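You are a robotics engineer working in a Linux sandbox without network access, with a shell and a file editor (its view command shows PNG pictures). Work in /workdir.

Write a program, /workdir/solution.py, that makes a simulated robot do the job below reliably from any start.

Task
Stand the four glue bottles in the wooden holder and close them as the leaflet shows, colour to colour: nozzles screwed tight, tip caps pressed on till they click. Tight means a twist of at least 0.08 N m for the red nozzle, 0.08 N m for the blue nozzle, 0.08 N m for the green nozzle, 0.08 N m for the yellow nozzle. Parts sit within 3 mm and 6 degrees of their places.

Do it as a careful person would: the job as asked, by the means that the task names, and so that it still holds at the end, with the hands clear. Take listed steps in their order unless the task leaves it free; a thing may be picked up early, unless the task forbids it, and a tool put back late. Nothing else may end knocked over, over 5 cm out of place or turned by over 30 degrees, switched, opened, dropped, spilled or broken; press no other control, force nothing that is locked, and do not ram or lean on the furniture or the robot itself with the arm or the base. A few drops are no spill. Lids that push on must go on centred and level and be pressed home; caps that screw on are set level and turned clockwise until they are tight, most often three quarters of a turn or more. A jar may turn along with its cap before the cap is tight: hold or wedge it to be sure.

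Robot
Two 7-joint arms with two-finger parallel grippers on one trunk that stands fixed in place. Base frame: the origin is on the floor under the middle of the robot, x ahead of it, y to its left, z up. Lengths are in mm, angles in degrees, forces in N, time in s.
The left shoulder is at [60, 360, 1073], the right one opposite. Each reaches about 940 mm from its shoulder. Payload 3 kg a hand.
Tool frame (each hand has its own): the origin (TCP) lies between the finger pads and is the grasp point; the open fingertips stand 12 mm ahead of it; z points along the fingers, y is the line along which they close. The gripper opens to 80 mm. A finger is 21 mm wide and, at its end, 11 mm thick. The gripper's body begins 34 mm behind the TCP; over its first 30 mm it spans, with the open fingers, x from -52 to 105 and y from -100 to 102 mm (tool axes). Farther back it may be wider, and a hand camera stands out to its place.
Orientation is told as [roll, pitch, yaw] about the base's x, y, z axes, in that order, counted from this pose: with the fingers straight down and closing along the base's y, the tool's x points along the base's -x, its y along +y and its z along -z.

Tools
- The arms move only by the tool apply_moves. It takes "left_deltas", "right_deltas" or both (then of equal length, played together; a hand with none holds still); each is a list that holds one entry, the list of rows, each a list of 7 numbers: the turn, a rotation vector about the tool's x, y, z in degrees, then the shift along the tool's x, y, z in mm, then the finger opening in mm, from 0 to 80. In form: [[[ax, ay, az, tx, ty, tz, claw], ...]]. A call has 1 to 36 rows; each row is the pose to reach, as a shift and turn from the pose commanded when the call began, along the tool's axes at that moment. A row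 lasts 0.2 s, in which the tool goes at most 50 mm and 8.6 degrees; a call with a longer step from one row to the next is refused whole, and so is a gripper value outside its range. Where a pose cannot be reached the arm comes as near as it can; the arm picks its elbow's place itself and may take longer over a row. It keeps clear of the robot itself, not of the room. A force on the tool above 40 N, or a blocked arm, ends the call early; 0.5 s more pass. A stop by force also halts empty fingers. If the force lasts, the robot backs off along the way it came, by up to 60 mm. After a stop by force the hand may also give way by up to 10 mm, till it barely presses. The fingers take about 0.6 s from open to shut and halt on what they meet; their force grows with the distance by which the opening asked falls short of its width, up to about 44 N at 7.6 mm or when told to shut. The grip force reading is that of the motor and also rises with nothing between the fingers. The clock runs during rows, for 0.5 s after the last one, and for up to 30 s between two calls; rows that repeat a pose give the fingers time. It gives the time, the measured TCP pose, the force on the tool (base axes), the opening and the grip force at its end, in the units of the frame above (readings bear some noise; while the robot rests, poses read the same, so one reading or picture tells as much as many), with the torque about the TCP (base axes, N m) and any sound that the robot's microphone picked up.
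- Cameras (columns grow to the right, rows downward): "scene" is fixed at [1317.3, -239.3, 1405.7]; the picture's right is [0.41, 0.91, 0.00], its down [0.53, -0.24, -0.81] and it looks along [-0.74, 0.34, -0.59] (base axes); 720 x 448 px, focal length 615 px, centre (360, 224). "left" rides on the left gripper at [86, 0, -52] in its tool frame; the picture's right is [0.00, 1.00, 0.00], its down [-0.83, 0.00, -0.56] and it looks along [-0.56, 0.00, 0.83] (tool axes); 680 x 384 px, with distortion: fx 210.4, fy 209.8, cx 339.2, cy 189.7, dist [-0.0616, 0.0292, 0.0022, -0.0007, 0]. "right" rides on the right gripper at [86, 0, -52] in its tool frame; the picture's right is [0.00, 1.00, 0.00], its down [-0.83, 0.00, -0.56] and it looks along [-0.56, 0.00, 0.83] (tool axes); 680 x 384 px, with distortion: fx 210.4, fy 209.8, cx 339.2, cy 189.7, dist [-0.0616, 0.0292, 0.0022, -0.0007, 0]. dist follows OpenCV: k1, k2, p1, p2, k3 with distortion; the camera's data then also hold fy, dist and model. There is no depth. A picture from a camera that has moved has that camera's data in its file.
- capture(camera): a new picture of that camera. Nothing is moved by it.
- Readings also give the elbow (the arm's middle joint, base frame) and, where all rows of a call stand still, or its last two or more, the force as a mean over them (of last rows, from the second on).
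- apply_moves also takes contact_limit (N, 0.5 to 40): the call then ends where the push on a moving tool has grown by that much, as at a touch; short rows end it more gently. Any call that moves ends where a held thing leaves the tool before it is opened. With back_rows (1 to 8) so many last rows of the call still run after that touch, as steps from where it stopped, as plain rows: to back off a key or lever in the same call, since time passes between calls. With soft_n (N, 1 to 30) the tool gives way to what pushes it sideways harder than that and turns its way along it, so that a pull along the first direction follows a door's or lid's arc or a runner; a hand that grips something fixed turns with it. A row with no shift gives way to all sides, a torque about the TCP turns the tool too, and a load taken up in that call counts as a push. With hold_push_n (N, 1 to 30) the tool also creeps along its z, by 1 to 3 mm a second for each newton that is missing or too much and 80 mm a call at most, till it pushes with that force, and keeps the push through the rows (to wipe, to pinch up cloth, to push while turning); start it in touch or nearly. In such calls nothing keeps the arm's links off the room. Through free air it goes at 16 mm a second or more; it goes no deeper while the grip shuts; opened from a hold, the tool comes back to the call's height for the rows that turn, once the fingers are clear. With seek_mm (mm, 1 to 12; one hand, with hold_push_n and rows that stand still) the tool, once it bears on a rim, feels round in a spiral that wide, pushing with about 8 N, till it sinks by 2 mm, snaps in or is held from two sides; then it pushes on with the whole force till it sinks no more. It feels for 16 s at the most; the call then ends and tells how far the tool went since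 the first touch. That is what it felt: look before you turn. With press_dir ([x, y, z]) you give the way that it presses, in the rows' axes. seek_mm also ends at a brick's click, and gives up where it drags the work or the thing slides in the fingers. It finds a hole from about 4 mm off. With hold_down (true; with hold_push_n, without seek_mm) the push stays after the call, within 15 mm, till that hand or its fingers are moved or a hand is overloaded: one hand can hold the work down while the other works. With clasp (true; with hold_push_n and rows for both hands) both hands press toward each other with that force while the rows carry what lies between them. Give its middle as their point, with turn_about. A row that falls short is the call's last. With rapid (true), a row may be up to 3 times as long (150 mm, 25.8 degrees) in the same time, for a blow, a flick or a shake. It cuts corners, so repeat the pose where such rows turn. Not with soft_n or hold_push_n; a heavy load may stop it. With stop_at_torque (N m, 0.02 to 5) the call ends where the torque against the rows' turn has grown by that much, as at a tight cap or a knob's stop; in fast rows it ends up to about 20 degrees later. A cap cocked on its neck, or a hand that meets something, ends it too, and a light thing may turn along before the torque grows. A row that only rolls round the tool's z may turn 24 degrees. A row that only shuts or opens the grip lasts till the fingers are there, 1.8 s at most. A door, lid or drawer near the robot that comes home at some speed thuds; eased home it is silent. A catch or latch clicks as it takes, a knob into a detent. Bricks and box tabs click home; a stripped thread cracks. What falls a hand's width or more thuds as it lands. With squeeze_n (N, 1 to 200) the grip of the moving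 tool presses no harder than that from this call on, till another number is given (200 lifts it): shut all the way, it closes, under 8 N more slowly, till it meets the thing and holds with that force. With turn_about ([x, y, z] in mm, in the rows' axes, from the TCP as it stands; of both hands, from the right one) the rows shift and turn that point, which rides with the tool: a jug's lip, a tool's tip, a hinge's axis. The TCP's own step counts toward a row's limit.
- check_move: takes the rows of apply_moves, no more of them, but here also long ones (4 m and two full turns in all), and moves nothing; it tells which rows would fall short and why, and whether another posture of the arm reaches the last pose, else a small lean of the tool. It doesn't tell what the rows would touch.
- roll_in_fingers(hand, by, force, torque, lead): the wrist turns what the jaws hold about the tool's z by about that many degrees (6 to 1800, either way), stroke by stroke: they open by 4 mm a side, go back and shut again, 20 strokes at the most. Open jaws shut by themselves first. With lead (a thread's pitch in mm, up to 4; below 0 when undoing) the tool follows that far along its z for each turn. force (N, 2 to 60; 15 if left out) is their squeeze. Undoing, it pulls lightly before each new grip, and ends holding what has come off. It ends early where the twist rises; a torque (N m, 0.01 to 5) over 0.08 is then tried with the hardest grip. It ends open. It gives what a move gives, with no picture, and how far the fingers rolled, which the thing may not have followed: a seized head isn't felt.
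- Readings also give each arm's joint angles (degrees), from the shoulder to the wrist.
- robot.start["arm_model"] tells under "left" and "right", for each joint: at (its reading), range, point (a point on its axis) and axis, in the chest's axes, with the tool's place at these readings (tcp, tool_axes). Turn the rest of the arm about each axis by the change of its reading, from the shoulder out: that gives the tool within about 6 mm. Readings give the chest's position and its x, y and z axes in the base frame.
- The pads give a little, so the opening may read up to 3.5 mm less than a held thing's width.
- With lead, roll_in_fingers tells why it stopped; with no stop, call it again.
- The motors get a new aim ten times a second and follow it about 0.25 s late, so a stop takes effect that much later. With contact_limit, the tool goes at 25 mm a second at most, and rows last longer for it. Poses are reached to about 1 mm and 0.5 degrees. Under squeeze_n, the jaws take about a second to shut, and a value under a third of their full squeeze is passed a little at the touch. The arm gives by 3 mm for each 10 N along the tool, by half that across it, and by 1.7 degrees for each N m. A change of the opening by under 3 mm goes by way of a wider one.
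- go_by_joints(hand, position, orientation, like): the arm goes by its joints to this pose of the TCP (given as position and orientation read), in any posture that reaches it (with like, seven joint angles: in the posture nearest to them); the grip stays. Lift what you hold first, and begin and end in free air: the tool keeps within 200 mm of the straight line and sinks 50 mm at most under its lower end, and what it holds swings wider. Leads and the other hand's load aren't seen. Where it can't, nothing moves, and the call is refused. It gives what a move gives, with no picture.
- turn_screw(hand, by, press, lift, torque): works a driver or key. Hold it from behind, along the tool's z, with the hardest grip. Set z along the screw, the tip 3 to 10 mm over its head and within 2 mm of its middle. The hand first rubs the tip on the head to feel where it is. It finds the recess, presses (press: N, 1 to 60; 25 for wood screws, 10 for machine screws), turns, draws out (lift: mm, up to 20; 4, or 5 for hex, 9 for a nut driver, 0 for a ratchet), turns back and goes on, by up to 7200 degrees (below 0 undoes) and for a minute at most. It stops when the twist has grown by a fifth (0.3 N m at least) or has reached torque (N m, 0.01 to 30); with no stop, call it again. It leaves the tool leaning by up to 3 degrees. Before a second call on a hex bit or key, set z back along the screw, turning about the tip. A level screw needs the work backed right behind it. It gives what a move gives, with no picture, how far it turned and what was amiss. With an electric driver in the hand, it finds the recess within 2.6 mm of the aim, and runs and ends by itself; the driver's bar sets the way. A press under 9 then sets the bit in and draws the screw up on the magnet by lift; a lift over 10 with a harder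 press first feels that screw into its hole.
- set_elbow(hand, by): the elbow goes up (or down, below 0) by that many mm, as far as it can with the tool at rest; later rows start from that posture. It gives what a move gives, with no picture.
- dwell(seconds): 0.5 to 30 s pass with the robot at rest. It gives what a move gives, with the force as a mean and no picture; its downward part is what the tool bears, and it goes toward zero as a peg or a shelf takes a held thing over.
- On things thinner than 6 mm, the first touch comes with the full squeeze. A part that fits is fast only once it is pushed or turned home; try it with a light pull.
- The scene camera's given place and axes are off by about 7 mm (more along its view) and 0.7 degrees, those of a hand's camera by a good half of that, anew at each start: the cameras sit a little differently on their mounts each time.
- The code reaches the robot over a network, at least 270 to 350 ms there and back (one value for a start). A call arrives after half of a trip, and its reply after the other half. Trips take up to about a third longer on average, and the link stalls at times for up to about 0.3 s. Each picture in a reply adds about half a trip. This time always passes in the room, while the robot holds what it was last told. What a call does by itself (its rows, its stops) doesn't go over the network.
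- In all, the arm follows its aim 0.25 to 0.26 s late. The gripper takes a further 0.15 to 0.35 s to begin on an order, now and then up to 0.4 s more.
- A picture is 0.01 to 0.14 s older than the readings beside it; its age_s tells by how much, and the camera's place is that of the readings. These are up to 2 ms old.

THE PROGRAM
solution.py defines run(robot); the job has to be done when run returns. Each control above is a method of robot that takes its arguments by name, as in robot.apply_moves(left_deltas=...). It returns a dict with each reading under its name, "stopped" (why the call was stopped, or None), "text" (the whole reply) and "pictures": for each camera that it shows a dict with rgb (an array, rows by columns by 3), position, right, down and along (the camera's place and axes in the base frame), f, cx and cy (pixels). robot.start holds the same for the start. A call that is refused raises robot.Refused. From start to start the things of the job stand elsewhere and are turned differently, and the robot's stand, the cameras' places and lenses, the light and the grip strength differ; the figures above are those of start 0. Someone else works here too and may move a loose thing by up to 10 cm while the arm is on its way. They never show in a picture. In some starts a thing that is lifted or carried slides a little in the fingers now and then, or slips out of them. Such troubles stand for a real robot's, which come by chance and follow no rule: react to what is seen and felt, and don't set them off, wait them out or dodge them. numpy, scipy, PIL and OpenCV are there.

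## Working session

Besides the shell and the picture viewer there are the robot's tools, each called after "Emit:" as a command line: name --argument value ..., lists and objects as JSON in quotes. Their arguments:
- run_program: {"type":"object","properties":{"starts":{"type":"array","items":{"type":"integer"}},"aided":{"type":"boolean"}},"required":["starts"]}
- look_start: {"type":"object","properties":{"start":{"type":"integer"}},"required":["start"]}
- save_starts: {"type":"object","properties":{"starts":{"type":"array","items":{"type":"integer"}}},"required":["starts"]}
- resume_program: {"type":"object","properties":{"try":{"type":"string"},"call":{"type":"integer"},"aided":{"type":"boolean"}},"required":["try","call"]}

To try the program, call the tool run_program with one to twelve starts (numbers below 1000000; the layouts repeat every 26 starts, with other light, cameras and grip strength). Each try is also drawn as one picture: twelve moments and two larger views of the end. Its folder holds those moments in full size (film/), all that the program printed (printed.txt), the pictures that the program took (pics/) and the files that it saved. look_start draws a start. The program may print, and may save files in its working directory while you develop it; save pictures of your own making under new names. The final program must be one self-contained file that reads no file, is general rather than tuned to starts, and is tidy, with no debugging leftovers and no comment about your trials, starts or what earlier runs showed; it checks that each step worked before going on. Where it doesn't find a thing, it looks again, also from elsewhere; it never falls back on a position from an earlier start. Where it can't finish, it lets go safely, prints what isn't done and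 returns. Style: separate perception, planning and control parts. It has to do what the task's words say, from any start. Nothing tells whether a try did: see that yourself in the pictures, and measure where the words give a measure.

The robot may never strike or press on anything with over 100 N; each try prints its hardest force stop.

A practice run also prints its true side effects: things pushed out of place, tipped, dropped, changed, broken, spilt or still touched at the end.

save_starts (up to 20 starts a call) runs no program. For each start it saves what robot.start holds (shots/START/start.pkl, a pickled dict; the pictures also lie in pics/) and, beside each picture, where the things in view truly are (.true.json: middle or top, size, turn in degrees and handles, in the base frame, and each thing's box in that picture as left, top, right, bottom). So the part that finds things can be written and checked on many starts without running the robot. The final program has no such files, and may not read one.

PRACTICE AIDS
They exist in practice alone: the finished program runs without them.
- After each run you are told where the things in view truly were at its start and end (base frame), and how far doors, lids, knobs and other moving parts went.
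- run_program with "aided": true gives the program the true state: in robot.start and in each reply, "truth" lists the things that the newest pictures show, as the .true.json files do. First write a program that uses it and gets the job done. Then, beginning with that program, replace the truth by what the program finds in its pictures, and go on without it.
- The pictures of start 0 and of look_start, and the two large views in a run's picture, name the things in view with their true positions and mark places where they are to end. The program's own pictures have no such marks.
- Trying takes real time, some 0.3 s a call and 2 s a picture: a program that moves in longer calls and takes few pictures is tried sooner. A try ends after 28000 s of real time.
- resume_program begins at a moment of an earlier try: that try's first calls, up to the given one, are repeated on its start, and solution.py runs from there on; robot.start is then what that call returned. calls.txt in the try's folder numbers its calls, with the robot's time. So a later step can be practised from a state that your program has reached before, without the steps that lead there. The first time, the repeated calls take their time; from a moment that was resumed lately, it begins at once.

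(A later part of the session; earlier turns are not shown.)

```bash
cd /workdir && cat src/a_base.py src/b_view.py src/c_edges.py
```

```text
"""Stands four glue bottles in their holder, screws on the nozzles and presses on the tip caps.

The file has five parts: sizes and geometry, perception, planning, control, and the job that joins them.
Lengths are in mm, angles in degrees, forces in N.
"""
import itertools
from contextlib import suppress
from dataclasses import dataclass, field
from functools import cached_property, lru_cache

import cv2
import numpy as np
from scipy.sparse.csgraph import connected_components
from scipy.spatial import ConvexHull
from scipy.spatial.distance import cdist
from scipy.spatial.transform import Rotation

# ======================================================================================================================
# Sizes and geometry
# ======================================================================================================================

HANDS = ("left", "right")
COLOURS = ("red", "blue", "green", "yellow")

# The holder's frame lies on the table under its middle: x along the pockets, the colour marks on the -y rail.
HOLDER_SIZE = np.array([254.4, 85.0, 38.0])
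HOLDER_PLATE = np.array([302.0, 85.0, 8.0])
POCKET_SIZE = np.array([32.4, 59.4])
POCKET_X = 64.0 * (np.arange(4) - 1.5)
MARK_Y = (-41.2, -31.2)

FINGERTIP = 12.0
UP = np.array([0.0, 0.0, 1.0])
TOOL_DOWN = np.diag([-1.0, 1.0, -1.0])


def turn(axis, degrees):
    return Rotation.from_euler(axis, degrees, degrees=True).as_matrix()


def wrap(angle, period=360.0):
    return (angle + period / 2) % period - period / 2


def heading(vector):
    return float(np.degrees(np.arctan2(vector[1], vector[0])))


def unit(vectors):
    return vectors / np.maximum(np.linalg.norm(vectors, axis=-1, keepdims=True), 1e-9)


def circle(radius, count):
    angles = np.linspace(0, 2 * np.pi, count, endpoint=False)
    return radius * np.c_[np.cos(angles), np.sin(angles), np.zeros(count)]


def ramp(values, zero, one):
    return np.clip((values - zero) / (one - zero), 0.0, 1.0)


@dataclass(frozen=True, eq=False)
class Frame:
    """A place and a set of axes."""
    p: np.ndarray
    R: np.ndarray

    @staticmethod
    def upright(x, y, z, yaw=0.0):
        return Frame(np.array([x, y, z], float), turn("z", yaw))

    @staticmethod
    def step(change):
        """The frame of a shift (three numbers) and a rotation vector (three more)."""
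        return Frame(np.array(change[:3], float), cv2.Rodrigues(np.radians(np.array(change[3:6], float)))[0])

    def __matmul__(self, other):
        return Frame(self.p + self.R @ other.p, self.R @ other.R)

    def __call__(self, points):
        return np.asarray(points, float) @ self.R.T + self.p

    @property
    def inverse(self):
        return Frame(-self.R.T @ self.p, self.R.T)

    @property
    def change(self):
        return np.r_[self.p, Rotation.from_matrix(self.R).as_rotvec(degrees=True)]

    @property
    def yaw(self):
        return heading(self.R[:, 0])

    @property
    def lean(self):
        """The angle between the frame's z and the vertical."""
        return float(np.degrees(np.arccos(np.clip(self.R[2, 2], -1.0, 1.0))))

    def shifted(self, by):
        return Frame(self.p + by, self.R)


@dataclass(frozen=True, eq=False)
class HandPose:
    """A tool pose with a level closing line: yaw about the vertical, then tilt about the closing line."""
    p: np.ndarray
    yaw: float
    tilt: float = 0.0

    @cached_property
    def frame(self):
        return Frame(np.asarray(self.p, float), turn("z", self.yaw) @ TOOL_DOWN @ turn("y", self.tilt))

    @staticmethod
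    def nearest(frame):
        yaw = heading(frame.R[:, 1]) - 90.0
        rest = (turn("z", yaw) @ TOOL_DOWN).T @ frame.R
        return HandPose(frame.p, yaw, float(np.degrees(np.arctan2(rest[0, 2], rest[2, 2]))))

    def shifted(self, by):
        return HandPose(self.p + by, self.yaw, self.tilt)

    def at_height(self, z):
        return self.shifted((z - self.p[2]) * UP)

    def towards(self, other, share):
        return HandPose(self.p + share * (other.p - self.p), self.yaw + share * (other.yaw - self.yaw),
                        self.tilt + share * (other.tilt - self.tilt))


@dataclass(frozen=True, eq=False)
class Solid:
    """A convex body: its corners, and the outward normals and offsets of its faces."""
    corners: np.ndarray
    normals: np.ndarray
    offsets: np.ndarray

    @staticmethod
    def around(corners):
        planes = np.unique(ConvexHull(corners).equations.round(3), axis=0)
        return Solid(np.array(corners, float), planes[:, :3], planes[:, 3])

    @staticmethod
    def box(low, high):
        return Solid.around(list(itertools.product(*zip(low, high))))

    def at(self, frame):
        normals = self.normals @ frame.R.T
        return Solid(frame(self.corners), normals, self.offsets - normals @ frame.p)

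    def down_to(self, level):
        """The solid together with all that lies under it."""
        return Solid.around(np.vstack([self.corners, self.corners * (1, 1, 0) + level * UP]))

    def distance(self, points):
        """How far the points are outside at the least; negative inside."""
        return (points @ self.normals.T + self.offsets).max(-1)

    def hides(self, points, eye, margin):
        """Whether the solid, grown by the margin, holds each point or stands between it and the eye."""
        outside = points @ self.normals.T + self.offsets - margin
        rate = (eye - points) @ self.normals.T
        crossing = -outside / np.where(np.abs(rate) < 1e-9, 1e-9, rate)
        return (np.where(rate <= -1e-9, crossing, 0.0).max(1, initial=0.0)
                < np.where(rate > -1e-9, crossing, 1.0).min(1, initial=1.0))


def finger_solids(opening):
    """Convex pieces of the two fingers in the tool's frame."""
    sections = [(FINGERTIP, 9.0, 0.0, 11.0), (-6.0, 9.5, 0.0, 15.0), (-20.0, 10.5, 6.0, 23.0), (-36.0, 10.5, 0.0, 26.5)]
    rings = [np.array([(x, opening / 2 + y, z) for x in (-half, half) for y in (inner, outer)])
             for z, half, inner, outer in sections]
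    return [Solid.around(np.vstack(pair) * (1, side, 1)) for pair in zip(rings, rings[1:]) for side in (-1, 1)]

# ======================================================================================================================
# Perception: cameras and pictures
# ======================================================================================================================

# Hue, the hue distances at which membership is full and nil, and the saturations at which it is nil and full.
HUES = {"red": (0, 9, 15, 0.30, 0.42), "blue": (222, 15, 25, 0.26, 0.38), "green": (130, 28, 42, 0.16, 0.27),
        "yellow": (50, 9, 15, 0.32, 0.45), "wood": (25, 9, 15, 0.12, 0.22)}
# Mixes of red, green and blue that fall where a surface of that kind ends.
CHANNELS = {"red": (1.0, -1.0, 0.0), "blue": (-0.8, -0.2, 1.0), "green": (-0.9, 1.0, -0.1),
            "yellow": (0.2, 0.8, -1.0), "wood": (1.0, 0.0, -1.0), "dark": (-0.5, -0.35, -0.15),
            "any": (0.0, 0.0, 0.0)}


def white_balanced(rgb):
    """Scales red and blue so that the commonest near-grey of the brighter half becomes grey."""
    pixels = cv2.GaussianBlur(rgb, (0, 0), 1.0)[::4, ::4].reshape(-1, 3).astype(np.float32) + 1
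    brightness = pixels.mean(1)
    pixels = pixels[(brightness >= np.percentile(brightness, 40)) & (pixels.min(1) < 250)]
    tint, cast = np.log(pixels[:, [0, 2]] / pixels[:, [1]]), np.zeros(2)
    for spread in (0.2, 0.12, 0.08, 0.06):
        weight = np.exp(-((tint - cast) ** 2).sum(1) / (2 * spread ** 2))
        cast = np.clip(weight @ tint / (weight.sum() + 1e-9), -0.2, 0.2)
    return (rgb * np.exp([-cast[0], 0.0, -cast[1]]) / 255).astype(np.float32)


def packed(values, kind=np.uint8):
    """Values of at most 1 as an image of whole numbers, which takes little memory."""
    return (np.clip(values, -1.0, 1.0) * np.iinfo(kind).max).round().astype(kind)


def sample(image, uv, method=cv2.INTER_LINEAR):
    """The packed image's values at any array of pixel positions; zero outside."""
    flat = np.clip(uv.reshape(-1, 2), -9, 9999).astype(np.float32)
    count, width = len(flat), 1024
    grid = np.zeros((count // width + 1, width, 2), np.float32)
    grid.reshape(-1, 2)[:count] = flat
    values = cv2.remap(image, grid, None, method) / np.float32(np.iinfo(image.dtype).max)
    return values.reshape((-1,) + image.shape[2:])[:count].reshape(uv.shape[:-1] + image.shape[2:])


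class Mount:
    """Where a camera sits on its hand: the place that the robot gives for it, and the error of that place."""

    def __init__(self, picture, tool):
        axes = np.array([picture["right"], picture["down"], picture["along"]], float).T
        self.given = tool.inverse @ Frame(np.array(picture["position"], float), Rotation.from_matrix(axes).as_matrix())
        self.error = Frame.step(np.zeros(6))


class View:
    """One picture, with the pose and the opening of the hand that took it."""

    def __init__(self, picture, mount, tool, opening):
        self.mount, self.tool, self.opening = mount, tool, opening
        self.focal = np.array([picture["f"], picture.get("fy", picture["f"])], float)
        self.centre = np.array([picture["cx"], picture["cy"]], float) - 0.5
        self.distortion = np.array(picture.get("dist", np.zeros(5)), float)
        self.rgb = np.ascontiguousarray(picture["rgb"])

    @property
    def camera(self):
        return self.tool @ self.mount.given @ self.mount.error

    def project(self, points, camera=None):
        camera = camera or self.camera
        local = (points - camera.p) @ camera.R
        depth = np.maximum(local[..., 2], 1e-3)
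        x, y = np.clip(local[..., 0] / depth, -4, 4), np.clip(local[..., 1] / depth, -4, 4)
        k1, k2, p1, p2, k3 = self.distortion
        r2 = x * x + y * y
        radial = 1 + r2 * (k1 + r2 * (k2 + r2 * k3))
        bent = np.stack([x * radial + 2 * p1 * x * y + p2 * (r2 + 2 * x * x),
                         y * radial + 2 * p2 * x * y + p1 * (r2 + 2 * y * y)], -1)
        return bent * self.focal + self.centre

    def rays(self, uv):
        lens = np.array([[self.focal[0], 0, self.centre[0]], [0, self.focal[1], self.centre[1]], [0, 0, 1]])
        flat = cv2.undistortPointsIter(np.array(uv, float).reshape(-1, 1, 2), lens, self.distortion, None, None,
                                       (cv2.TERM_CRITERIA_COUNT, 20, 0)).reshape(-1, 2)
        return unit(np.c_[flat, np.ones(len(flat))] @ self.camera.R.T)

    def smoothed(self):
        return cv2.GaussianBlur(white_balanced(self.rgb), (0, 0), 0.6)

    @cached_property
    def colour(self):
        """For each colour, how much each pixel belongs to it; under "bright", how bright it is."""
        hue, saturation, value = cv2.split(cv2.cvtColor(self.smoothed(), cv2.COLOR_RGB2HSV))
        maps = {name: packed(ramp(np.abs(wrap(hue - middle)), nil, full) * ramp(saturation, pale, rich)
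                             * ramp(value, 0.04, 0.08)) for name, (middle, full, nil, pale, rich) in HUES.items()}
        return {**maps, "bright": packed(value)}

    @cached_property
    def slopes(self):
        smooth = self.smoothed()
        return [packed(cv2.Scharr(smooth, -1, dx, 1 - dx, scale=1 / 32), np.int16) for dx in (1, 0)]

    def blobs(self, colour):
        """The middles of the patches of one colour."""
        _, _, stats, middles = cv2.connectedComponentsWithStats((self.colour[colour] > 127).astype(np.uint8))
        return middles[1:][stats[1:, cv2.CC_STAT_AREA] >= 6]

    @cached_property
    def fingers(self):
        return [solid.at(self.tool) for solid in finger_solids(self.opening)]

    @cached_property
    def frame_mask(self):
        """Set but for the picture's border and the strip that the palm takes up."""
        palm = self.project(self.tool(np.linspace((21.0, -100.0, -34.0), (21.0, 100.0, -34.0), 21)))
        mask = np.zeros(self.rgb.shape[:2], np.uint8)
        mask[3:min(int(palm[:, 1].min()), len(mask) - 3), 3:-3] = 255
        return mask

    @cached_property
    def open_mask(self):
        """Set where the picture shows neither palm nor fingers."""
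        mask = self.frame_mask.copy()
        for solid in self.fingers:
            cv2.fillConvexPoly(mask, cv2.convexHull(self.project(solid.corners).round().astype(np.int32)), 0)
        return mask

    def shows(self, points, solids=()):
        """Which of these points are in the picture and not behind the fingers or the solids."""
        shown = sample(self.frame_mask, self.project(points)) > 0.99
        for solid in (*self.fingers, *solids):
            shown[shown] = ~solid.hides(points[shown], self.camera.p, 0.8)
        return shown

# ======================================================================================================================
# Perception: fitting models to edges
# ======================================================================================================================

@dataclass
class Edges:
    """Points on a model's edges, the edges' directions, the ways out of the surface, and the channel of each."""
    points: np.ndarray
    along: np.ndarray
    outward: np.ndarray
    channel: np.ndarray

    @staticmethod
    def of(points, along, outward, channel):
        points = np.asarray(points, float).reshape(-1, 3)
        return Edges(points, *(np.broadcast_to(np.asarray(v, float), points.shape) for v in (along, outward, channel)))

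    @staticmethod
    def line(start, end, outward, channel, count):
        start, end = np.array(start, float), np.array(end, float)
        share = np.linspace(0.15, 0.85, count)[:, None]
        return Edges.of(start + share * (end - start), unit(end - start), outward, channel)

    @staticmethod
    def join(pieces):
        return Edges(*(np.vstack([getattr(piece, name) for piece in pieces])
                       for name in ("points", "along", "outward", "channel")))

    def __getitem__(self, chosen):
        return Edges(self.points[chosen], self.along[chosen], self.outward[chosen], self.channel[chosen])


@dataclass
class Trace:
    """Where the edges of a model were found in one picture."""
    view: View
    points: np.ndarray
    found: np.ndarray
    normals: np.ndarray
    weights: np.ndarray
    sought: int

    def misses(self, frame, camera=None):
        """The distances in pixels, across the edges, between the model at this frame and what was found."""
        return ((self.view.project(frame(self.points), camera) - self.found) * self.normals).sum(1)


def trace_edges(view, model, frame, reach, solids=()):
    """Looks for each edge point of the model within reach (pixels) of where it is expected."""
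    edges = model.edges(frame.inverse(view.camera.p))
    uv = view.project(frame(edges.points))
    spaced = np.unique(np.floor(uv / 2) @ (1.0, 1e4), return_index=True)[1]
    shown = spaced[view.shows(frame(edges.points[spaced]), solids)]
    edges, uv = edges[shown], uv[shown]
    along = unit(view.project(frame(edges.points + 0.05 * edges.along)) - uv)
    normals = along[:, ::-1] * (1, -1)
    outward = view.project(frame(edges.points + 0.05 * edges.outward)) - uv
    normals *= np.where((normals * outward).sum(1) < 0, -1, 1)[:, None]
    steps = np.arange(-reach - 0.5, reach + 0.51, 0.5)
    probes = uv[:, None] + steps[:, None] * normals[:, None]
    slope = sum(sample(image, probes, cv2.INTER_CUBIC) * normals[:, None, [k]] for k, image in enumerate(view.slopes))
    response = np.where(edges.channel.any(1)[:, None], -(slope * edges.channel[:, None]).sum(2),
                        np.linalg.norm(slope, axis=2) * 0.6)
    before, middle, after = response[:, :-2], response[:, 1:-1], response[:, 2:]
    peaks = np.where((middle >= before) & (middle > after), middle, 0.0)
    rows = np.arange(len(uv))
    best = (peaks * np.exp(-0.5 * (steps[1:-1] / reach) ** 2)).argmax(1)
    a, b, c = before[rows, best], middle[rows, best], after[rows, best]
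    offset = steps[1:-1][best] + 0.25 * (a - c) / np.minimum(a - 2 * b + c, -1e-9)
    weights = ramp(peaks[rows, best], 0.008, 0.035)
    good = weights > 0
    return Trace(view, edges.points[good], (uv + offset[:, None] * normals)[good], normals[good], weights[good],
                 len(uv))


def solve_robustly(misses, weights, spread, scale, start=None):
    """The parameters that make the misses small; spread is how far each parameter may be expected to stray."""
    values = np.zeros(len(spread)) if start is None else np.array(start, float)
    for _ in range(5):
        now = misses(values)
        slopes = np.stack([(misses(values + 0.01 * e) - now) / 0.01 for e in np.eye(len(values))], 1)
        trust = weights / (1 + (now / scale) ** 2) / 0.5 ** 2
        stiffness = slopes.T @ (slopes * trust[:, None]) + np.diag(spread ** -2.0)
        values = values - np.linalg.solve(stiffness, slopes.T @ (trust * now) + values / spread ** 2)
    return values


@dataclass
class Fit:
    """A fitted pose and the share of the visible edges that agree with it."""
    frame: Frame
    agreement: float
    traces: list


def fit_model(model, frame, views, spread, solids=(), reaches=(4.0, 2.5, 1.5), pivot=None):
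    """Moves the model onto its edges in the views. spread limits its shifts and turns along the pivot's axes."""
    spread, pivot = np.array(spread, float), pivot or frame
    free, local = spread > 0, pivot.inverse @ frame

    def placed(values):
        change = np.zeros(6)
        change[free] = values
        return pivot @ Frame.step(change) @ local

    def misses(values):
        moved = placed(values)
        return np.concatenate([trace.misses(moved) for trace in traces])

    values = np.zeros(free.sum())
    for reach in reaches:
        traces = [trace_edges(view, model, placed(values), reach, solids) for view in views]
        weights = np.concatenate([trace.weights for trace in traces])
        values = solve_robustly(misses, weights, spread[free], 0.3 * reach, values)
    agreement = (np.abs(misses(values)) < 0.8).sum() / max(sum(trace.sought for trace in traces), 12)
    return Fit(placed(values), float(agreement), traces)
```

Emit:
run_program --starts '[0,4,21,25,1,15,19,24,8,16]' --aided true

```text
start 0: the program ran to its end; ended at 930 s after 317 calls; force stops 0; side effects: none; picture: runs/023_start0/film.png
truly, at the start (base frame, mm): red-labelled glue bottle middle [848.0, -36.0, 793.0], turned -161.0 degrees; blue-labelled glue bottle middle [694.0, 163.0, 793.0], turned -19.0 degrees; green-labelled glue bottle middle [818.0, 171.0, 793.0], turned -178.0 degrees; yellow-labelled glue bottle middle [544.0, 186.0, 793.0], turned -48.0 degrees; red nozzle middle [790.0, 268.0, 757.0], turned 127.0 degrees; red tip cap middle [607.0, -49.0, 752.0], turned 136.0 degrees; blue nozzle middle [507.0, -16.0, 757.0], turned 128.0 degrees; blue tip cap middle [877.0, 101.0, 752.0], turned 20.0 degrees; green nozzle middle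 [653.0, -45.0, 757.0], turned 170.0 degrees; green tip cap middle [473.0, 55.0, 752.0], turned -75.0 degrees; yellow nozzle middle [676.0, -94.0, 757.0], turned -76.0 degrees; yellow tip cap middle [535.0, -73.0, 752.0], turned -58.0 degrees; glue bottle leaflet middle [752.0, 416.0, 873.0], turned -2.0 degrees
truly, at the end (base frame, mm): red-labelled glue bottle middle [570.0, 59.0, 801.0], turned -90.0 degrees; blue-labelled glue bottle middle [634.0, 60.0, 801.0], turned -90.0 degrees; green-labelled glue bottle middle [697.0, 60.0, 801.0], turned 91.0 degrees; yellow-labelled glue bottle middle [762.0, 60.0, 801.0], turned -90.0 degrees; red nozzle middle [570.0, 59.0, 861.0], turned 86.0 degrees; red tip cap middle [570.0, 59.0, 871.0], turned 135.0 degrees; blue nozzle middle [634.0, 60.0, 861.0], turned 114.0 degrees; blue tip cap middle [634.0, 60.0, 871.0], turned 60.0 degrees; green nozzle middle [697.0, 60.0, 861.0], turned 156.0 degrees; green tip cap middle [697.0, 60.0, 871.0], turned -48.0 degrees; yellow nozzle middle [762.0, 60.0, 861.0], turned -60.0 degrees; yellow tip cap middle [762.0, 60.0, 871.0], turned -27.0 degrees
All four bottles stand closed in the holder.

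start 4: the program ran to its end; ended at 881 s after 198 calls; force stops 0; side effects: none; picture: runs/023_start4/film.png
truly, at the start (base frame, mm): red-labelled glue bottle middle [712.0, 98.0, 793.0], turned 150.0 degrees; blue-labelled glue bottle middle [560.0, -117.0, 793.0], turned -41.0 degrees; green-labelled glue bottle middle [908.0, -121.0, 793.0], turned 75.0 degrees; yellow-labelled glue bottle middle [496.0, -11.0, 793.0], turned 42.0 degrees; red nozzle middle [863.0, 51.0, 757.0], turned 39.0 degrees; red tip cap middle [775.0, 3.0, 752.0], turned -35.0 degrees; blue nozzle middle [642.0, -188.0, 757.0], turned -73.0 degrees; blue tip cap middle [499.0, -127.0, 752.0], turned 162.0 degrees; green nozzle middle [786.0, -296.0, 757.0], turned 115.0 degrees; green tip cap middle [803.0, 62.0, 752.0], turned -68.0 degrees; yellow nozzle middle [697.0, -270.0, 757.0], turned 180.0 degrees; yellow tip cap middle [841.0, -225.0, 752.0], turned 33.0 degrees
truly, at the end (base frame, mm): red-labelled glue bottle middle [657.0, -7.0, 801.0], turned -135.0 degrees; blue-labelled glue bottle middle [702.0, -52.0, 801.0], turned -135.0 degrees; green-labelled glue bottle middle [747.0, -98.0, 801.0], turned 46.0 degrees; yellow-labelled glue bottle middle [793.0, -142.0, 801.0], turned 46.0 degrees; red nozzle middle [947.0, 5.0, 757.0], turned 41.0 degrees; red tip cap middle [775.0, 3.0, 752.0], turned -35.0 degrees; blue nozzle middle [702.0, -52.0, 861.0], turned -72.0 degrees; blue tip cap middle [499.0, -127.0, 752.0], turned 162.0 degrees; green nozzle middle [747.0, -98.0, 861.0], turned 130.0 degrees; green tip cap middle [803.0, 62.0, 752.0], turned -68.0 degrees; yellow nozzle middle [793.0, -142.0, 861.0], turned -178.0 degrees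; yellow tip cap middle [841.0, -225.0, 752.0], turned 33.0 degrees
Setback: there is no way to grasp the red nozzle.
Setback: there is no way to grasp the red nozzle.
Setback: there is no way to grasp the red nozzle.
Setback: there is no way to grasp the red nozzle.
Setback: there is no way to grasp the red nozzle.
Setback: there is no way to grasp the red nozzle.
aborted

start 21: the program ran to its end; ended at 824 s after 252 calls; force stops 2, the hardest at 44 N; side effects: none; picture: runs/023_start21/film.png
truly, at the start (base frame, mm): red-labelled glue bottle middle [799.0, 2.0, 793.0], turned 81.0 degrees; blue-labelled glue bottle middle [468.0, -67.0, 793.0], turned 169.0 degrees; green-labelled glue bottle middle [858.0, -66.0, 793.0], turned 166.0 degrees; yellow-labelled glue bottle middle [576.0, -103.0, 793.0], turned 26.0 degrees; red nozzle middle [684.0, 43.0, 757.0], turned 120.0 degrees; red tip cap middle [549.0, -58.0, 752.0], turned 85.0 degrees; blue nozzle middle [571.0, 91.0, 757.0], turned 50.0 degrees; blue tip cap middle [775.0, -83.0, 752.0], turned -56.0 degrees; green nozzle middle [489.0, -159.0, 757.0], turned -22.0 degrees; green tip cap middle [734.0, -27.0, 752.0], turned -148.0 degrees; yellow nozzle middle [643.0, 162.0, 757.0], turned -86.0 degrees; yellow tip cap middle [584.0, -254.0, 752.0], turned 130.0 degrees; white pouch bundle middle [764.0, -346.0, 748.0], turned -42.0 degrees; yellow pouch bundle middle [859.0, -251.0, 748.0], turned -49.0 degrees; glue bottle leaflet middle [883.0, 148.0, 873.0], turned -49.0 degrees; pink pouch bundle middle [955.0, -155.0, 748.0], turned -43.0 degrees
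truly, at the end (base frame, mm): red-labelled glue bottle middle [586.0, -6.0, 801.0], turned 47.0 degrees; blue-labelled glue bottle middle [631.0, -52.0, 801.0], turned -135.0 degrees; green-labelled glue bottle middle [677.0, -97.0, 801.0], turned 45.0 degrees; yellow-labelled glue bottle middle [477.0, -73.0, 793.0], turned 92.0 degrees; red nozzle middle [586.0, -6.0, 861.0], turned 107.0 degrees; red tip cap middle [549.0, -58.0, 752.0], turned 85.0 degrees; blue nozzle middle [631.0, -52.0, 861.0], turned 50.0 degrees; blue tip cap middle [664.0, 103.0, 752.0], turned -27.0 degrees; green nozzle middle [677.0, -97.0, 861.0], turned -37.0 degrees; green tip cap middle [734.0, -27.0, 752.0], turned -148.0 degrees; yellow nozzle middle [477.0, -73.0, 859.0], turned -57.0 degrees; yellow tip cap middle [584.0, -254.0, 752.0], turned 130.0 degrees
Setback: the seat of the yellow nozzle is not as expected.
Setback: there is no way to grasp the yellow nozzle.
Setback: there is no way to grasp the yellow nozzle.
Setback: there is no way to grasp the yellow nozzle.
Setback: there is no way to grasp the yellow nozzle.
Setback: there is no way to grasp the yellow nozzle.
aborted

start 25: the program ran to its end; ended at 1108 s after 345 calls; force stops 0; side effects: none; picture: runs/023_start25/film.png
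truly, at the start (base frame, mm): red-labelled glue bottle middle [546.0, -96.0, 793.0], turned 128.0 degrees; blue-labelled glue bottle middle [528.0, 270.0, 793.0], turned -92.0 degrees; green-labelled glue bottle middle [682.0, 186.0, 793.0], turned 28.0 degrees; yellow-labelled glue bottle middle [451.0, 190.0, 793.0], turned -20.0 degrees; red nozzle middle [791.0, 22.0, 757.0], turned 71.0 degrees; red tip cap middle [745.0, 138.0, 752.0], turned 9.0 degrees; blue nozzle middle [594.0, 238.0, 757.0], turned -87.0 degrees; blue tip cap middle [600.0, -97.0, 752.0], turned 89.0 degrees; green nozzle middle [598.0, -7.0, 757.0], turned 52.0 degrees; green tip cap middle [666.0, -72.0, 752.0], turned -126.0 degrees; yellow nozzle middle [426.0, 57.0, 757.0], turned -139.0 degrees; yellow tip cap middle [731.0, -79.0, 752.0], turned 53.0 degrees; glue bottle leaflet middle [655.0, 428.0, 873.0], turned 1.0 degrees
truly, at the end (base frame, mm): red-labelled glue bottle middle [520.0, 61.0, 801.0], turned 90.0 degrees; blue-labelled glue bottle middle [583.0, 60.0, 801.0], turned -91.0 degrees; green-labelled glue bottle middle [647.0, 60.0, 801.0], turned 90.0 degrees; yellow-labelled glue bottle middle [710.0, 61.0, 801.0], turned -90.0 degrees; red nozzle middle [520.0, 61.0, 861.0], turned 118.0 degrees; red tip cap middle [520.0, 61.0, 871.0], turned -28.0 degrees; blue nozzle middle [583.0, 60.0, 861.0], turned -83.0 degrees; blue tip cap middle [583.0, 60.0, 871.0], turned 64.0 degrees; green nozzle middle [647.0, 60.0, 861.0], turned 52.0 degrees; green tip cap middle [647.0, 60.0, 871.0], turned -140.0 degrees; yellow nozzle middle [710.0, 61.0, 861.0], turned -123.0 degrees; yellow tip cap middle [710.0, 61.0, 871.0], turned 69.0 degrees
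Setback: there is no way to grasp the yellow tip cap.
Setback: there is no way to grasp the yellow tip cap.
Setback: there is no way to grasp the yellow tip cap.
Setback: there is no way to grasp the yellow tip cap.
Setback: there is no way to grasp the yellow tip cap.
Setback: there is no way to grasp the yellow tip cap.
aborted

start 1: the program ran to its end; ended at 1107 s after 338 calls; force stops 0; side effects: none; picture: runs/023_start1/film.png
truly, at the start (base frame, mm): red-labelled glue bottle middle [687.0, 166.0, 793.0], turned -135.0 degrees; blue-labelled glue bottle middle [594.0, 179.0, 793.0], turned -99.0 degrees; green-labelled glue bottle middle [835.0, -46.0, 793.0], turned -116.0 degrees; yellow-labelled glue bottle middle [727.0, 101.0, 793.0], turned -127.0 degrees; red nozzle middle [494.0, 9.0, 757.0], turned 152.0 degrees; red tip cap middle [485.0, -58.0, 752.0], turned 172.0 degrees; blue nozzle middle [711.0, -211.0, 757.0], turned 1.0 degrees; blue tip cap middle [580.0, -72.0, 752.0], turned 122.0 degrees; green nozzle middle [637.0, 226.0, 757.0], turned 128.0 degrees; green tip cap middle [625.0, -134.0, 752.0], turned 170.0 degrees; yellow nozzle middle [777.0, 14.0, 757.0], turned 84.0 degrees; yellow tip cap middle [562.0, -162.0, 752.0], turned -50.0 degrees; glue bottle leaflet middle [943.0, 231.0, 873.0], turned -44.0 degrees; white pouch bundle middle [764.0, -276.0, 748.0], turned -42.0 degrees
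truly, at the end (base frame, mm): red-labelled glue bottle middle [585.0, 64.0, 801.0], turned -134.0 degrees; blue-labelled glue bottle middle [631.0, 19.0, 801.0], turned 46.0 degrees; green-labelled glue bottle middle [677.0, -26.0, 801.0], turned -136.0 degrees; yellow-labelled glue bottle middle [722.0, -71.0, 801.0], turned -133.0 degrees; red nozzle middle [585.0, 64.0, 861.0], turned 151.0 degrees; red tip cap middle [585.0, 64.0, 871.0], turned 156.0 degrees; blue nozzle middle [631.0, 19.0, 861.0], turned 2.0 degrees; blue tip cap middle [631.0, 19.0, 871.0], turned 114.0 degrees; green nozzle middle [677.0, -26.0, 861.0], turned 126.0 degrees; green tip cap middle [677.0, -26.0, 871.0], turned 158.0 degrees; yellow nozzle middle [722.0, -71.0, 861.0], turned 121.0 degrees; yellow tip cap middle [722.0, -71.0, 871.0], turned -57.0 degrees
Setback: there is no way to grasp the yellow tip cap.
Setback: there is no way to grasp the yellow tip cap.
Setback: there is no way to grasp the yellow tip cap.
Setback: there is no way to grasp the yellow tip cap.
Setback: there is no way to grasp the yellow tip cap.
Setback: there is no way to grasp the yellow tip cap.
aborted

start 15: the program ran to its end; ended at 1098 s after 338 calls; force stops 0; side effects: none; picture: runs/023_start15/film.png
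truly, at the start (base frame, mm): red-labelled glue bottle middle [480.0, 363.0, 793.0], turned 131.0 degrees; blue-labelled glue bottle middle [419.0, 280.0, 793.0], turned 163.0 degrees; green-labelled glue bottle middle [533.0, 271.0, 793.0], turned -177.0 degrees; yellow-labelled glue bottle middle [361.0, -7.0, 793.0], turned -61.0 degrees; red nozzle middle [718.0, 342.0, 757.0], turned 46.0 degrees; red tip cap middle [714.0, 80.0, 752.0], turned 133.0 degrees; blue nozzle middle [581.0, 35.0, 757.0], turned -160.0 degrees; blue tip cap middle [360.0, 63.0, 752.0], turned 75.0 degrees; green nozzle middle [506.0, 31.0, 757.0], turned 108.0 degrees; green tip cap middle [650.0, 293.0, 752.0], turned -1.0 degrees; yellow nozzle middle [341.0, 270.0, 757.0], turned 66.0 degrees; yellow tip cap middle [338.0, 110.0, 752.0], turned -132.0 degrees; glue bottle leaflet middle [508.0, 519.0, 873.0], turned 3.0 degrees; pink pouch bundle middle [785.0, 315.0, 748.0], turned 2.0 degrees
truly, at the end (base frame, mm): red-labelled glue bottle middle [419.0, 159.0, 801.0], turned 91.0 degrees; blue-labelled glue bottle middle [483.0, 161.0, 801.0], turned 91.0 degrees; green-labelled glue bottle middle [547.0, 159.0, 801.0], turned -91.0 degrees; yellow-labelled glue bottle middle [611.0, 160.0, 801.0], turned -89.0 degrees; red nozzle middle [419.0, 159.0, 861.0], turned 32.0 degrees; red tip cap middle [419.0, 159.0, 871.0], turned 134.0 degrees; blue nozzle middle [483.0, 161.0, 861.0], turned -142.0 degrees; blue tip cap middle [483.0, 161.0, 871.0], turned 61.0 degrees; green nozzle middle [547.0, 159.0, 861.0], turned 109.0 degrees; green tip cap middle [547.0, 159.0, 871.0], turned -1.0 degrees; yellow nozzle middle [611.0, 160.0, 861.0], turned 67.0 degrees;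 yellow tip cap middle [611.0, 160.0, 871.0], turned -161.0 degrees
Setback: there is no way to grasp the yellow tip cap.
Setback: there is no way to grasp the yellow tip cap.
Setback: there is no way to grasp the yellow tip cap.
Setback: there is no way to grasp the yellow tip cap.
Setback: there is no way to grasp the yellow tip cap.
Setback: there is no way to grasp the yellow tip cap.
aborted

start 19: the program ran to its end; ended at 845 s after 300 calls; force stops 0; side effects: none; picture: runs/023_start19/film.png
truly, at the start (base frame, mm): red-labelled glue bottle middle [620.0, 265.0, 793.0], turned 51.0 degrees; blue-labelled glue bottle middle [399.0, 288.0, 793.0], turned 72.0 degrees; green-labelled glue bottle middle [483.0, 69.0, 793.0], turned -164.0 degrees; yellow-labelled glue bottle middle [613.0, 349.0, 793.0], turned 64.0 degrees; red nozzle middle [689.0, 8.0, 757.0], turned -158.0 degrees; red tip cap middle [720.0, 74.0, 752.0], turned -50.0 degrees; blue nozzle middle [697.0, 222.0, 757.0], turned -51.0 degrees; blue tip cap middle [523.0, 284.0, 752.0], turned 10.0 degrees; green nozzle middle [388.0, 8.0, 757.0], turned 35.0 degrees; green tip cap middle [535.0, 9.0, 752.0], turned 85.0 degrees; yellow nozzle middle [336.0, 78.0, 757.0], turned -44.0 degrees; yellow tip cap middle [454.0, 245.0, 752.0], turned 59.0 degrees; glue bottle leaflet middle [527.0, 518.0, 873.0], turned -1.0 degrees; pink pouch bundle middle [785.0, 315.0, 748.0], turned 2.0 degrees; white pouch bundle middle [785.0, 45.0, 748.0], turned 3.0 degrees
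truly, at the end (base frame, mm): red-labelled glue bottle middle [420.0, 159.0, 801.0], turned 90.0 degrees; blue-labelled glue bottle middle [483.0, 160.0, 801.0], turned 91.0 degrees; green-labelled glue bottle middle [547.0, 159.0, 801.0], turned -89.0 degrees; yellow-labelled glue bottle middle [611.0, 161.0, 801.0], turned 90.0 degrees; red nozzle middle [420.0, 159.0, 861.0], turned -157.0 degrees; red tip cap middle [420.0, 159.0, 871.0], turned -49.0 degrees; blue nozzle middle [483.0, 160.0, 861.0], turned -50.0 degrees; blue tip cap middle [483.0, 160.0, 871.0], turned -5.0 degrees; green nozzle middle [547.0, 159.0, 861.0], turned 53.0 degrees; green tip cap middle [547.0, 159.0, 871.0], turned 71.0 degrees; yellow nozzle middle [611.0, 161.0, 861.0], turned 2.0 degrees; yellow tip cap middle [611.0, 161.0, 871.0], turned 70.0 degrees
All four bottles stand closed in the holder.

start 24: the program ran to its end; ended at 1061 s after 327 calls; force stops 0; side effects: none; picture: runs/023_start24/film.png
truly, at the start (base frame, mm): red-labelled glue bottle middle [554.0, 231.0, 793.0], turned -97.0 degrees; blue-labelled glue bottle middle [462.0, 256.0, 793.0], turned 170.0 degrees; green-labelled glue bottle middle [657.0, 238.0, 793.0], turned 57.0 degrees; yellow-labelled glue bottle middle [794.0, -25.0, 793.0], turned 48.0 degrees; red nozzle middle [635.0, 5.0, 757.0], turned -18.0 degrees; red tip cap middle [823.0, 79.0, 752.0], turned -160.0 degrees; blue nozzle middle [778.0, 275.0, 757.0], turned 146.0 degrees; blue tip cap middle [736.0, 26.0, 752.0], turned -78.0 degrees; green nozzle middle [487.0, 201.0, 757.0], turned -56.0 degrees; green tip cap middle [687.0, 175.0, 752.0], turned -123.0 degrees; yellow nozzle middle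 [431.0, -10.0, 757.0], turned -130.0 degrees; yellow tip cap middle [545.0, -36.0, 752.0], turned -94.0 degrees; glue bottle leaflet middle [628.0, 450.0, 873.0], turned -3.0 degrees
truly, at the end (base frame, mm): red-labelled glue bottle middle [519.0, 110.0, 801.0], turned -89.0 degrees; blue-labelled glue bottle middle [583.0, 109.0, 801.0], turned 91.0 degrees; green-labelled glue bottle middle [648.0, 110.0, 801.0], turned 90.0 degrees; yellow-labelled glue bottle middle [711.0, 110.0, 801.0], turned 91.0 degrees; red nozzle middle [519.0, 110.0, 861.0], turned -17.0 degrees; red tip cap middle [519.0, 110.0, 871.0], turned -129.0 degrees; blue nozzle middle [583.0, 109.0, 861.0], turned 101.0 degrees; blue tip cap middle [583.0, 109.0, 871.0], turned -63.0 degrees; green nozzle middle [648.0, 110.0, 861.0], turned -40.0 degrees; green tip cap middle [648.0, 110.0, 871.0], turned -122.0 degrees; yellow nozzle middle [711.0, 110.0, 861.0], turned 20.0 degrees; yellow tip cap middle [711.0, 110.0, 871.0], turned -106.0 degrees
Setback: there is no way to grasp the yellow tip cap.
Setback: there is no way to grasp the yellow tip cap.
Setback: there is no way to grasp the yellow tip cap.
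Setback: there is no way to grasp the yellow tip cap.
Setback: there is no way to grasp the yellow tip cap.
Setback: there is no way to grasp the yellow tip cap.
aborted

start 8: the program ran to its end; ended at 1061 s after 331 calls; force stops 0; side effects: none; picture: runs/023_start8/film.png
truly, at the start (base frame, mm): red-labelled glue bottle middle [705.0, 28.0, 793.0], turned -70.0 degrees; blue-labelled glue bottle middle [423.0, 251.0, 793.0], turned 122.0 degrees; green-labelled glue bottle middle [669.0, 246.0, 793.0], turned -162.0 degrees; yellow-labelled glue bottle middle [687.0, 368.0, 793.0], turned 62.0 degrees; red nozzle middle [420.0, 366.0, 757.0], turned 59.0 degrees; red tip cap middle [628.0, 30.0, 752.0], turned -151.0 degrees; blue nozzle middle [793.0, 241.0, 757.0], turned -149.0 degrees; blue tip cap middle [788.0, 82.0, 752.0], turned 52.0 degrees; green nozzle middle [588.0, 360.0, 757.0], turned 55.0 degrees; green tip cap middle [483.0, 32.0, 752.0], turned 113.0 degrees; yellow nozzle middle [814.0, 145.0, 757.0], turned -109.0 degrees; yellow tip cap middle [406.0, 150.0, 752.0], turned 18.0 degrees; glue bottle leaflet middle [637.0, 524.0, 873.0], turned -2.0 degrees
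truly, at the end (base frame, mm): red-labelled glue bottle middle [519.0, 160.0, 801.0], turned -91.0 degrees; blue-labelled glue bottle middle [583.0, 159.0, 801.0], turned 91.0 degrees; green-labelled glue bottle middle [647.0, 160.0, 801.0], turned 91.0 degrees; yellow-labelled glue bottle middle [712.0, 160.0, 801.0], turned 90.0 degrees; red nozzle middle [519.0, 160.0, 861.0], turned 89.0 degrees; red tip cap middle [519.0, 160.0, 871.0], turned -165.0 degrees; blue nozzle middle [583.0, 159.0, 861.0], turned -148.0 degrees; blue tip cap middle [583.0, 159.0, 871.0], turned 53.0 degrees; green nozzle middle [647.0, 160.0, 861.0], turned 30.0 degrees; green tip cap middle [647.0, 160.0, 871.0], turned 98.0 degrees; yellow nozzle middle [712.0, 160.0, 861.0], turned -109.0 degrees; yellow tip cap middle [712.0, 160.0, 871.0], turned 3.0 degrees
Setback: there is no way to grasp the yellow tip cap.
Setback: there is no way to grasp the yellow tip cap.
Setback: there is no way to grasp the yellow tip cap.
Setback: there is no way to grasp the yellow tip cap.
Setback: there is no way to grasp the yellow tip cap.
Setback: there is no way to grasp the yellow tip cap.
aborted

start 16: the program ran to its end; ended at 925 s after 331 calls; force stops 0; side effects: none; picture: runs/023_start16/film.png
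truly, at the start (base frame, mm): red-labelled glue bottle middle [718.0, -57.0, 793.0], turned -95.0 degrees; blue-labelled glue bottle middle [733.0, 130.0, 793.0], turned 148.0 degrees; green-labelled glue bottle middle [635.0, 251.0, 793.0], turned -178.0 degrees; yellow-labelled glue bottle middle [854.0, 132.0, 793.0], turned 44.0 degrees; red nozzle middle [510.0, 134.0, 757.0], turned -128.0 degrees; red tip cap middle [647.0, -41.0, 752.0], turned -82.0 degrees; blue nozzle middle [577.0, 145.0, 757.0], turned 166.0 degrees; blue tip cap middle [562.0, -13.0, 752.0], turned 14.0 degrees; green nozzle middle [630.0, -103.0, 757.0], turned -155.0 degrees; green tip cap middle [506.0, -63.0, 752.0], turned -10.0 degrees; yellow nozzle middle [833.0, -28.0, 757.0], turned -85.0 degrees; yellow tip cap middle [702.0, -1.0, 752.0], turned -15.0 degrees; glue bottle leaflet middle [713.0, 401.0, 873.0], turned -2.0 degrees
truly, at the end (base frame, mm): red-labelled glue bottle middle [569.0, 60.0, 801.0], turned -89.0 degrees; blue-labelled glue bottle middle [634.0, 59.0, 801.0], turned 90.0 degrees; green-labelled glue bottle middle [697.0, 60.0, 801.0], turned -89.0 degrees; yellow-labelled glue bottle middle [761.0, 59.0, 801.0], turned -90.0 degrees; red nozzle middle [569.0, 60.0, 861.0], turned -110.0 degrees; red tip cap middle [569.0, 60.0, 871.0], turned -82.0 degrees; blue nozzle middle [634.0, 59.0, 861.0], turned 152.0 degrees; blue tip cap middle [634.0, 59.0, 871.0], turned 19.0 degrees; green nozzle middle [697.0, 60.0, 861.0], turned 177.0 degrees; green tip cap middle [697.0, 60.0, 871.0], turned -23.0 degrees; yellow nozzle middle [761.0, 59.0, 861.0], turned -119.0 degrees; yellow tip cap middle [761.0, 59.0, 871.0], turned -17.0 degrees
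All four bottles stand closed in the holder.
```

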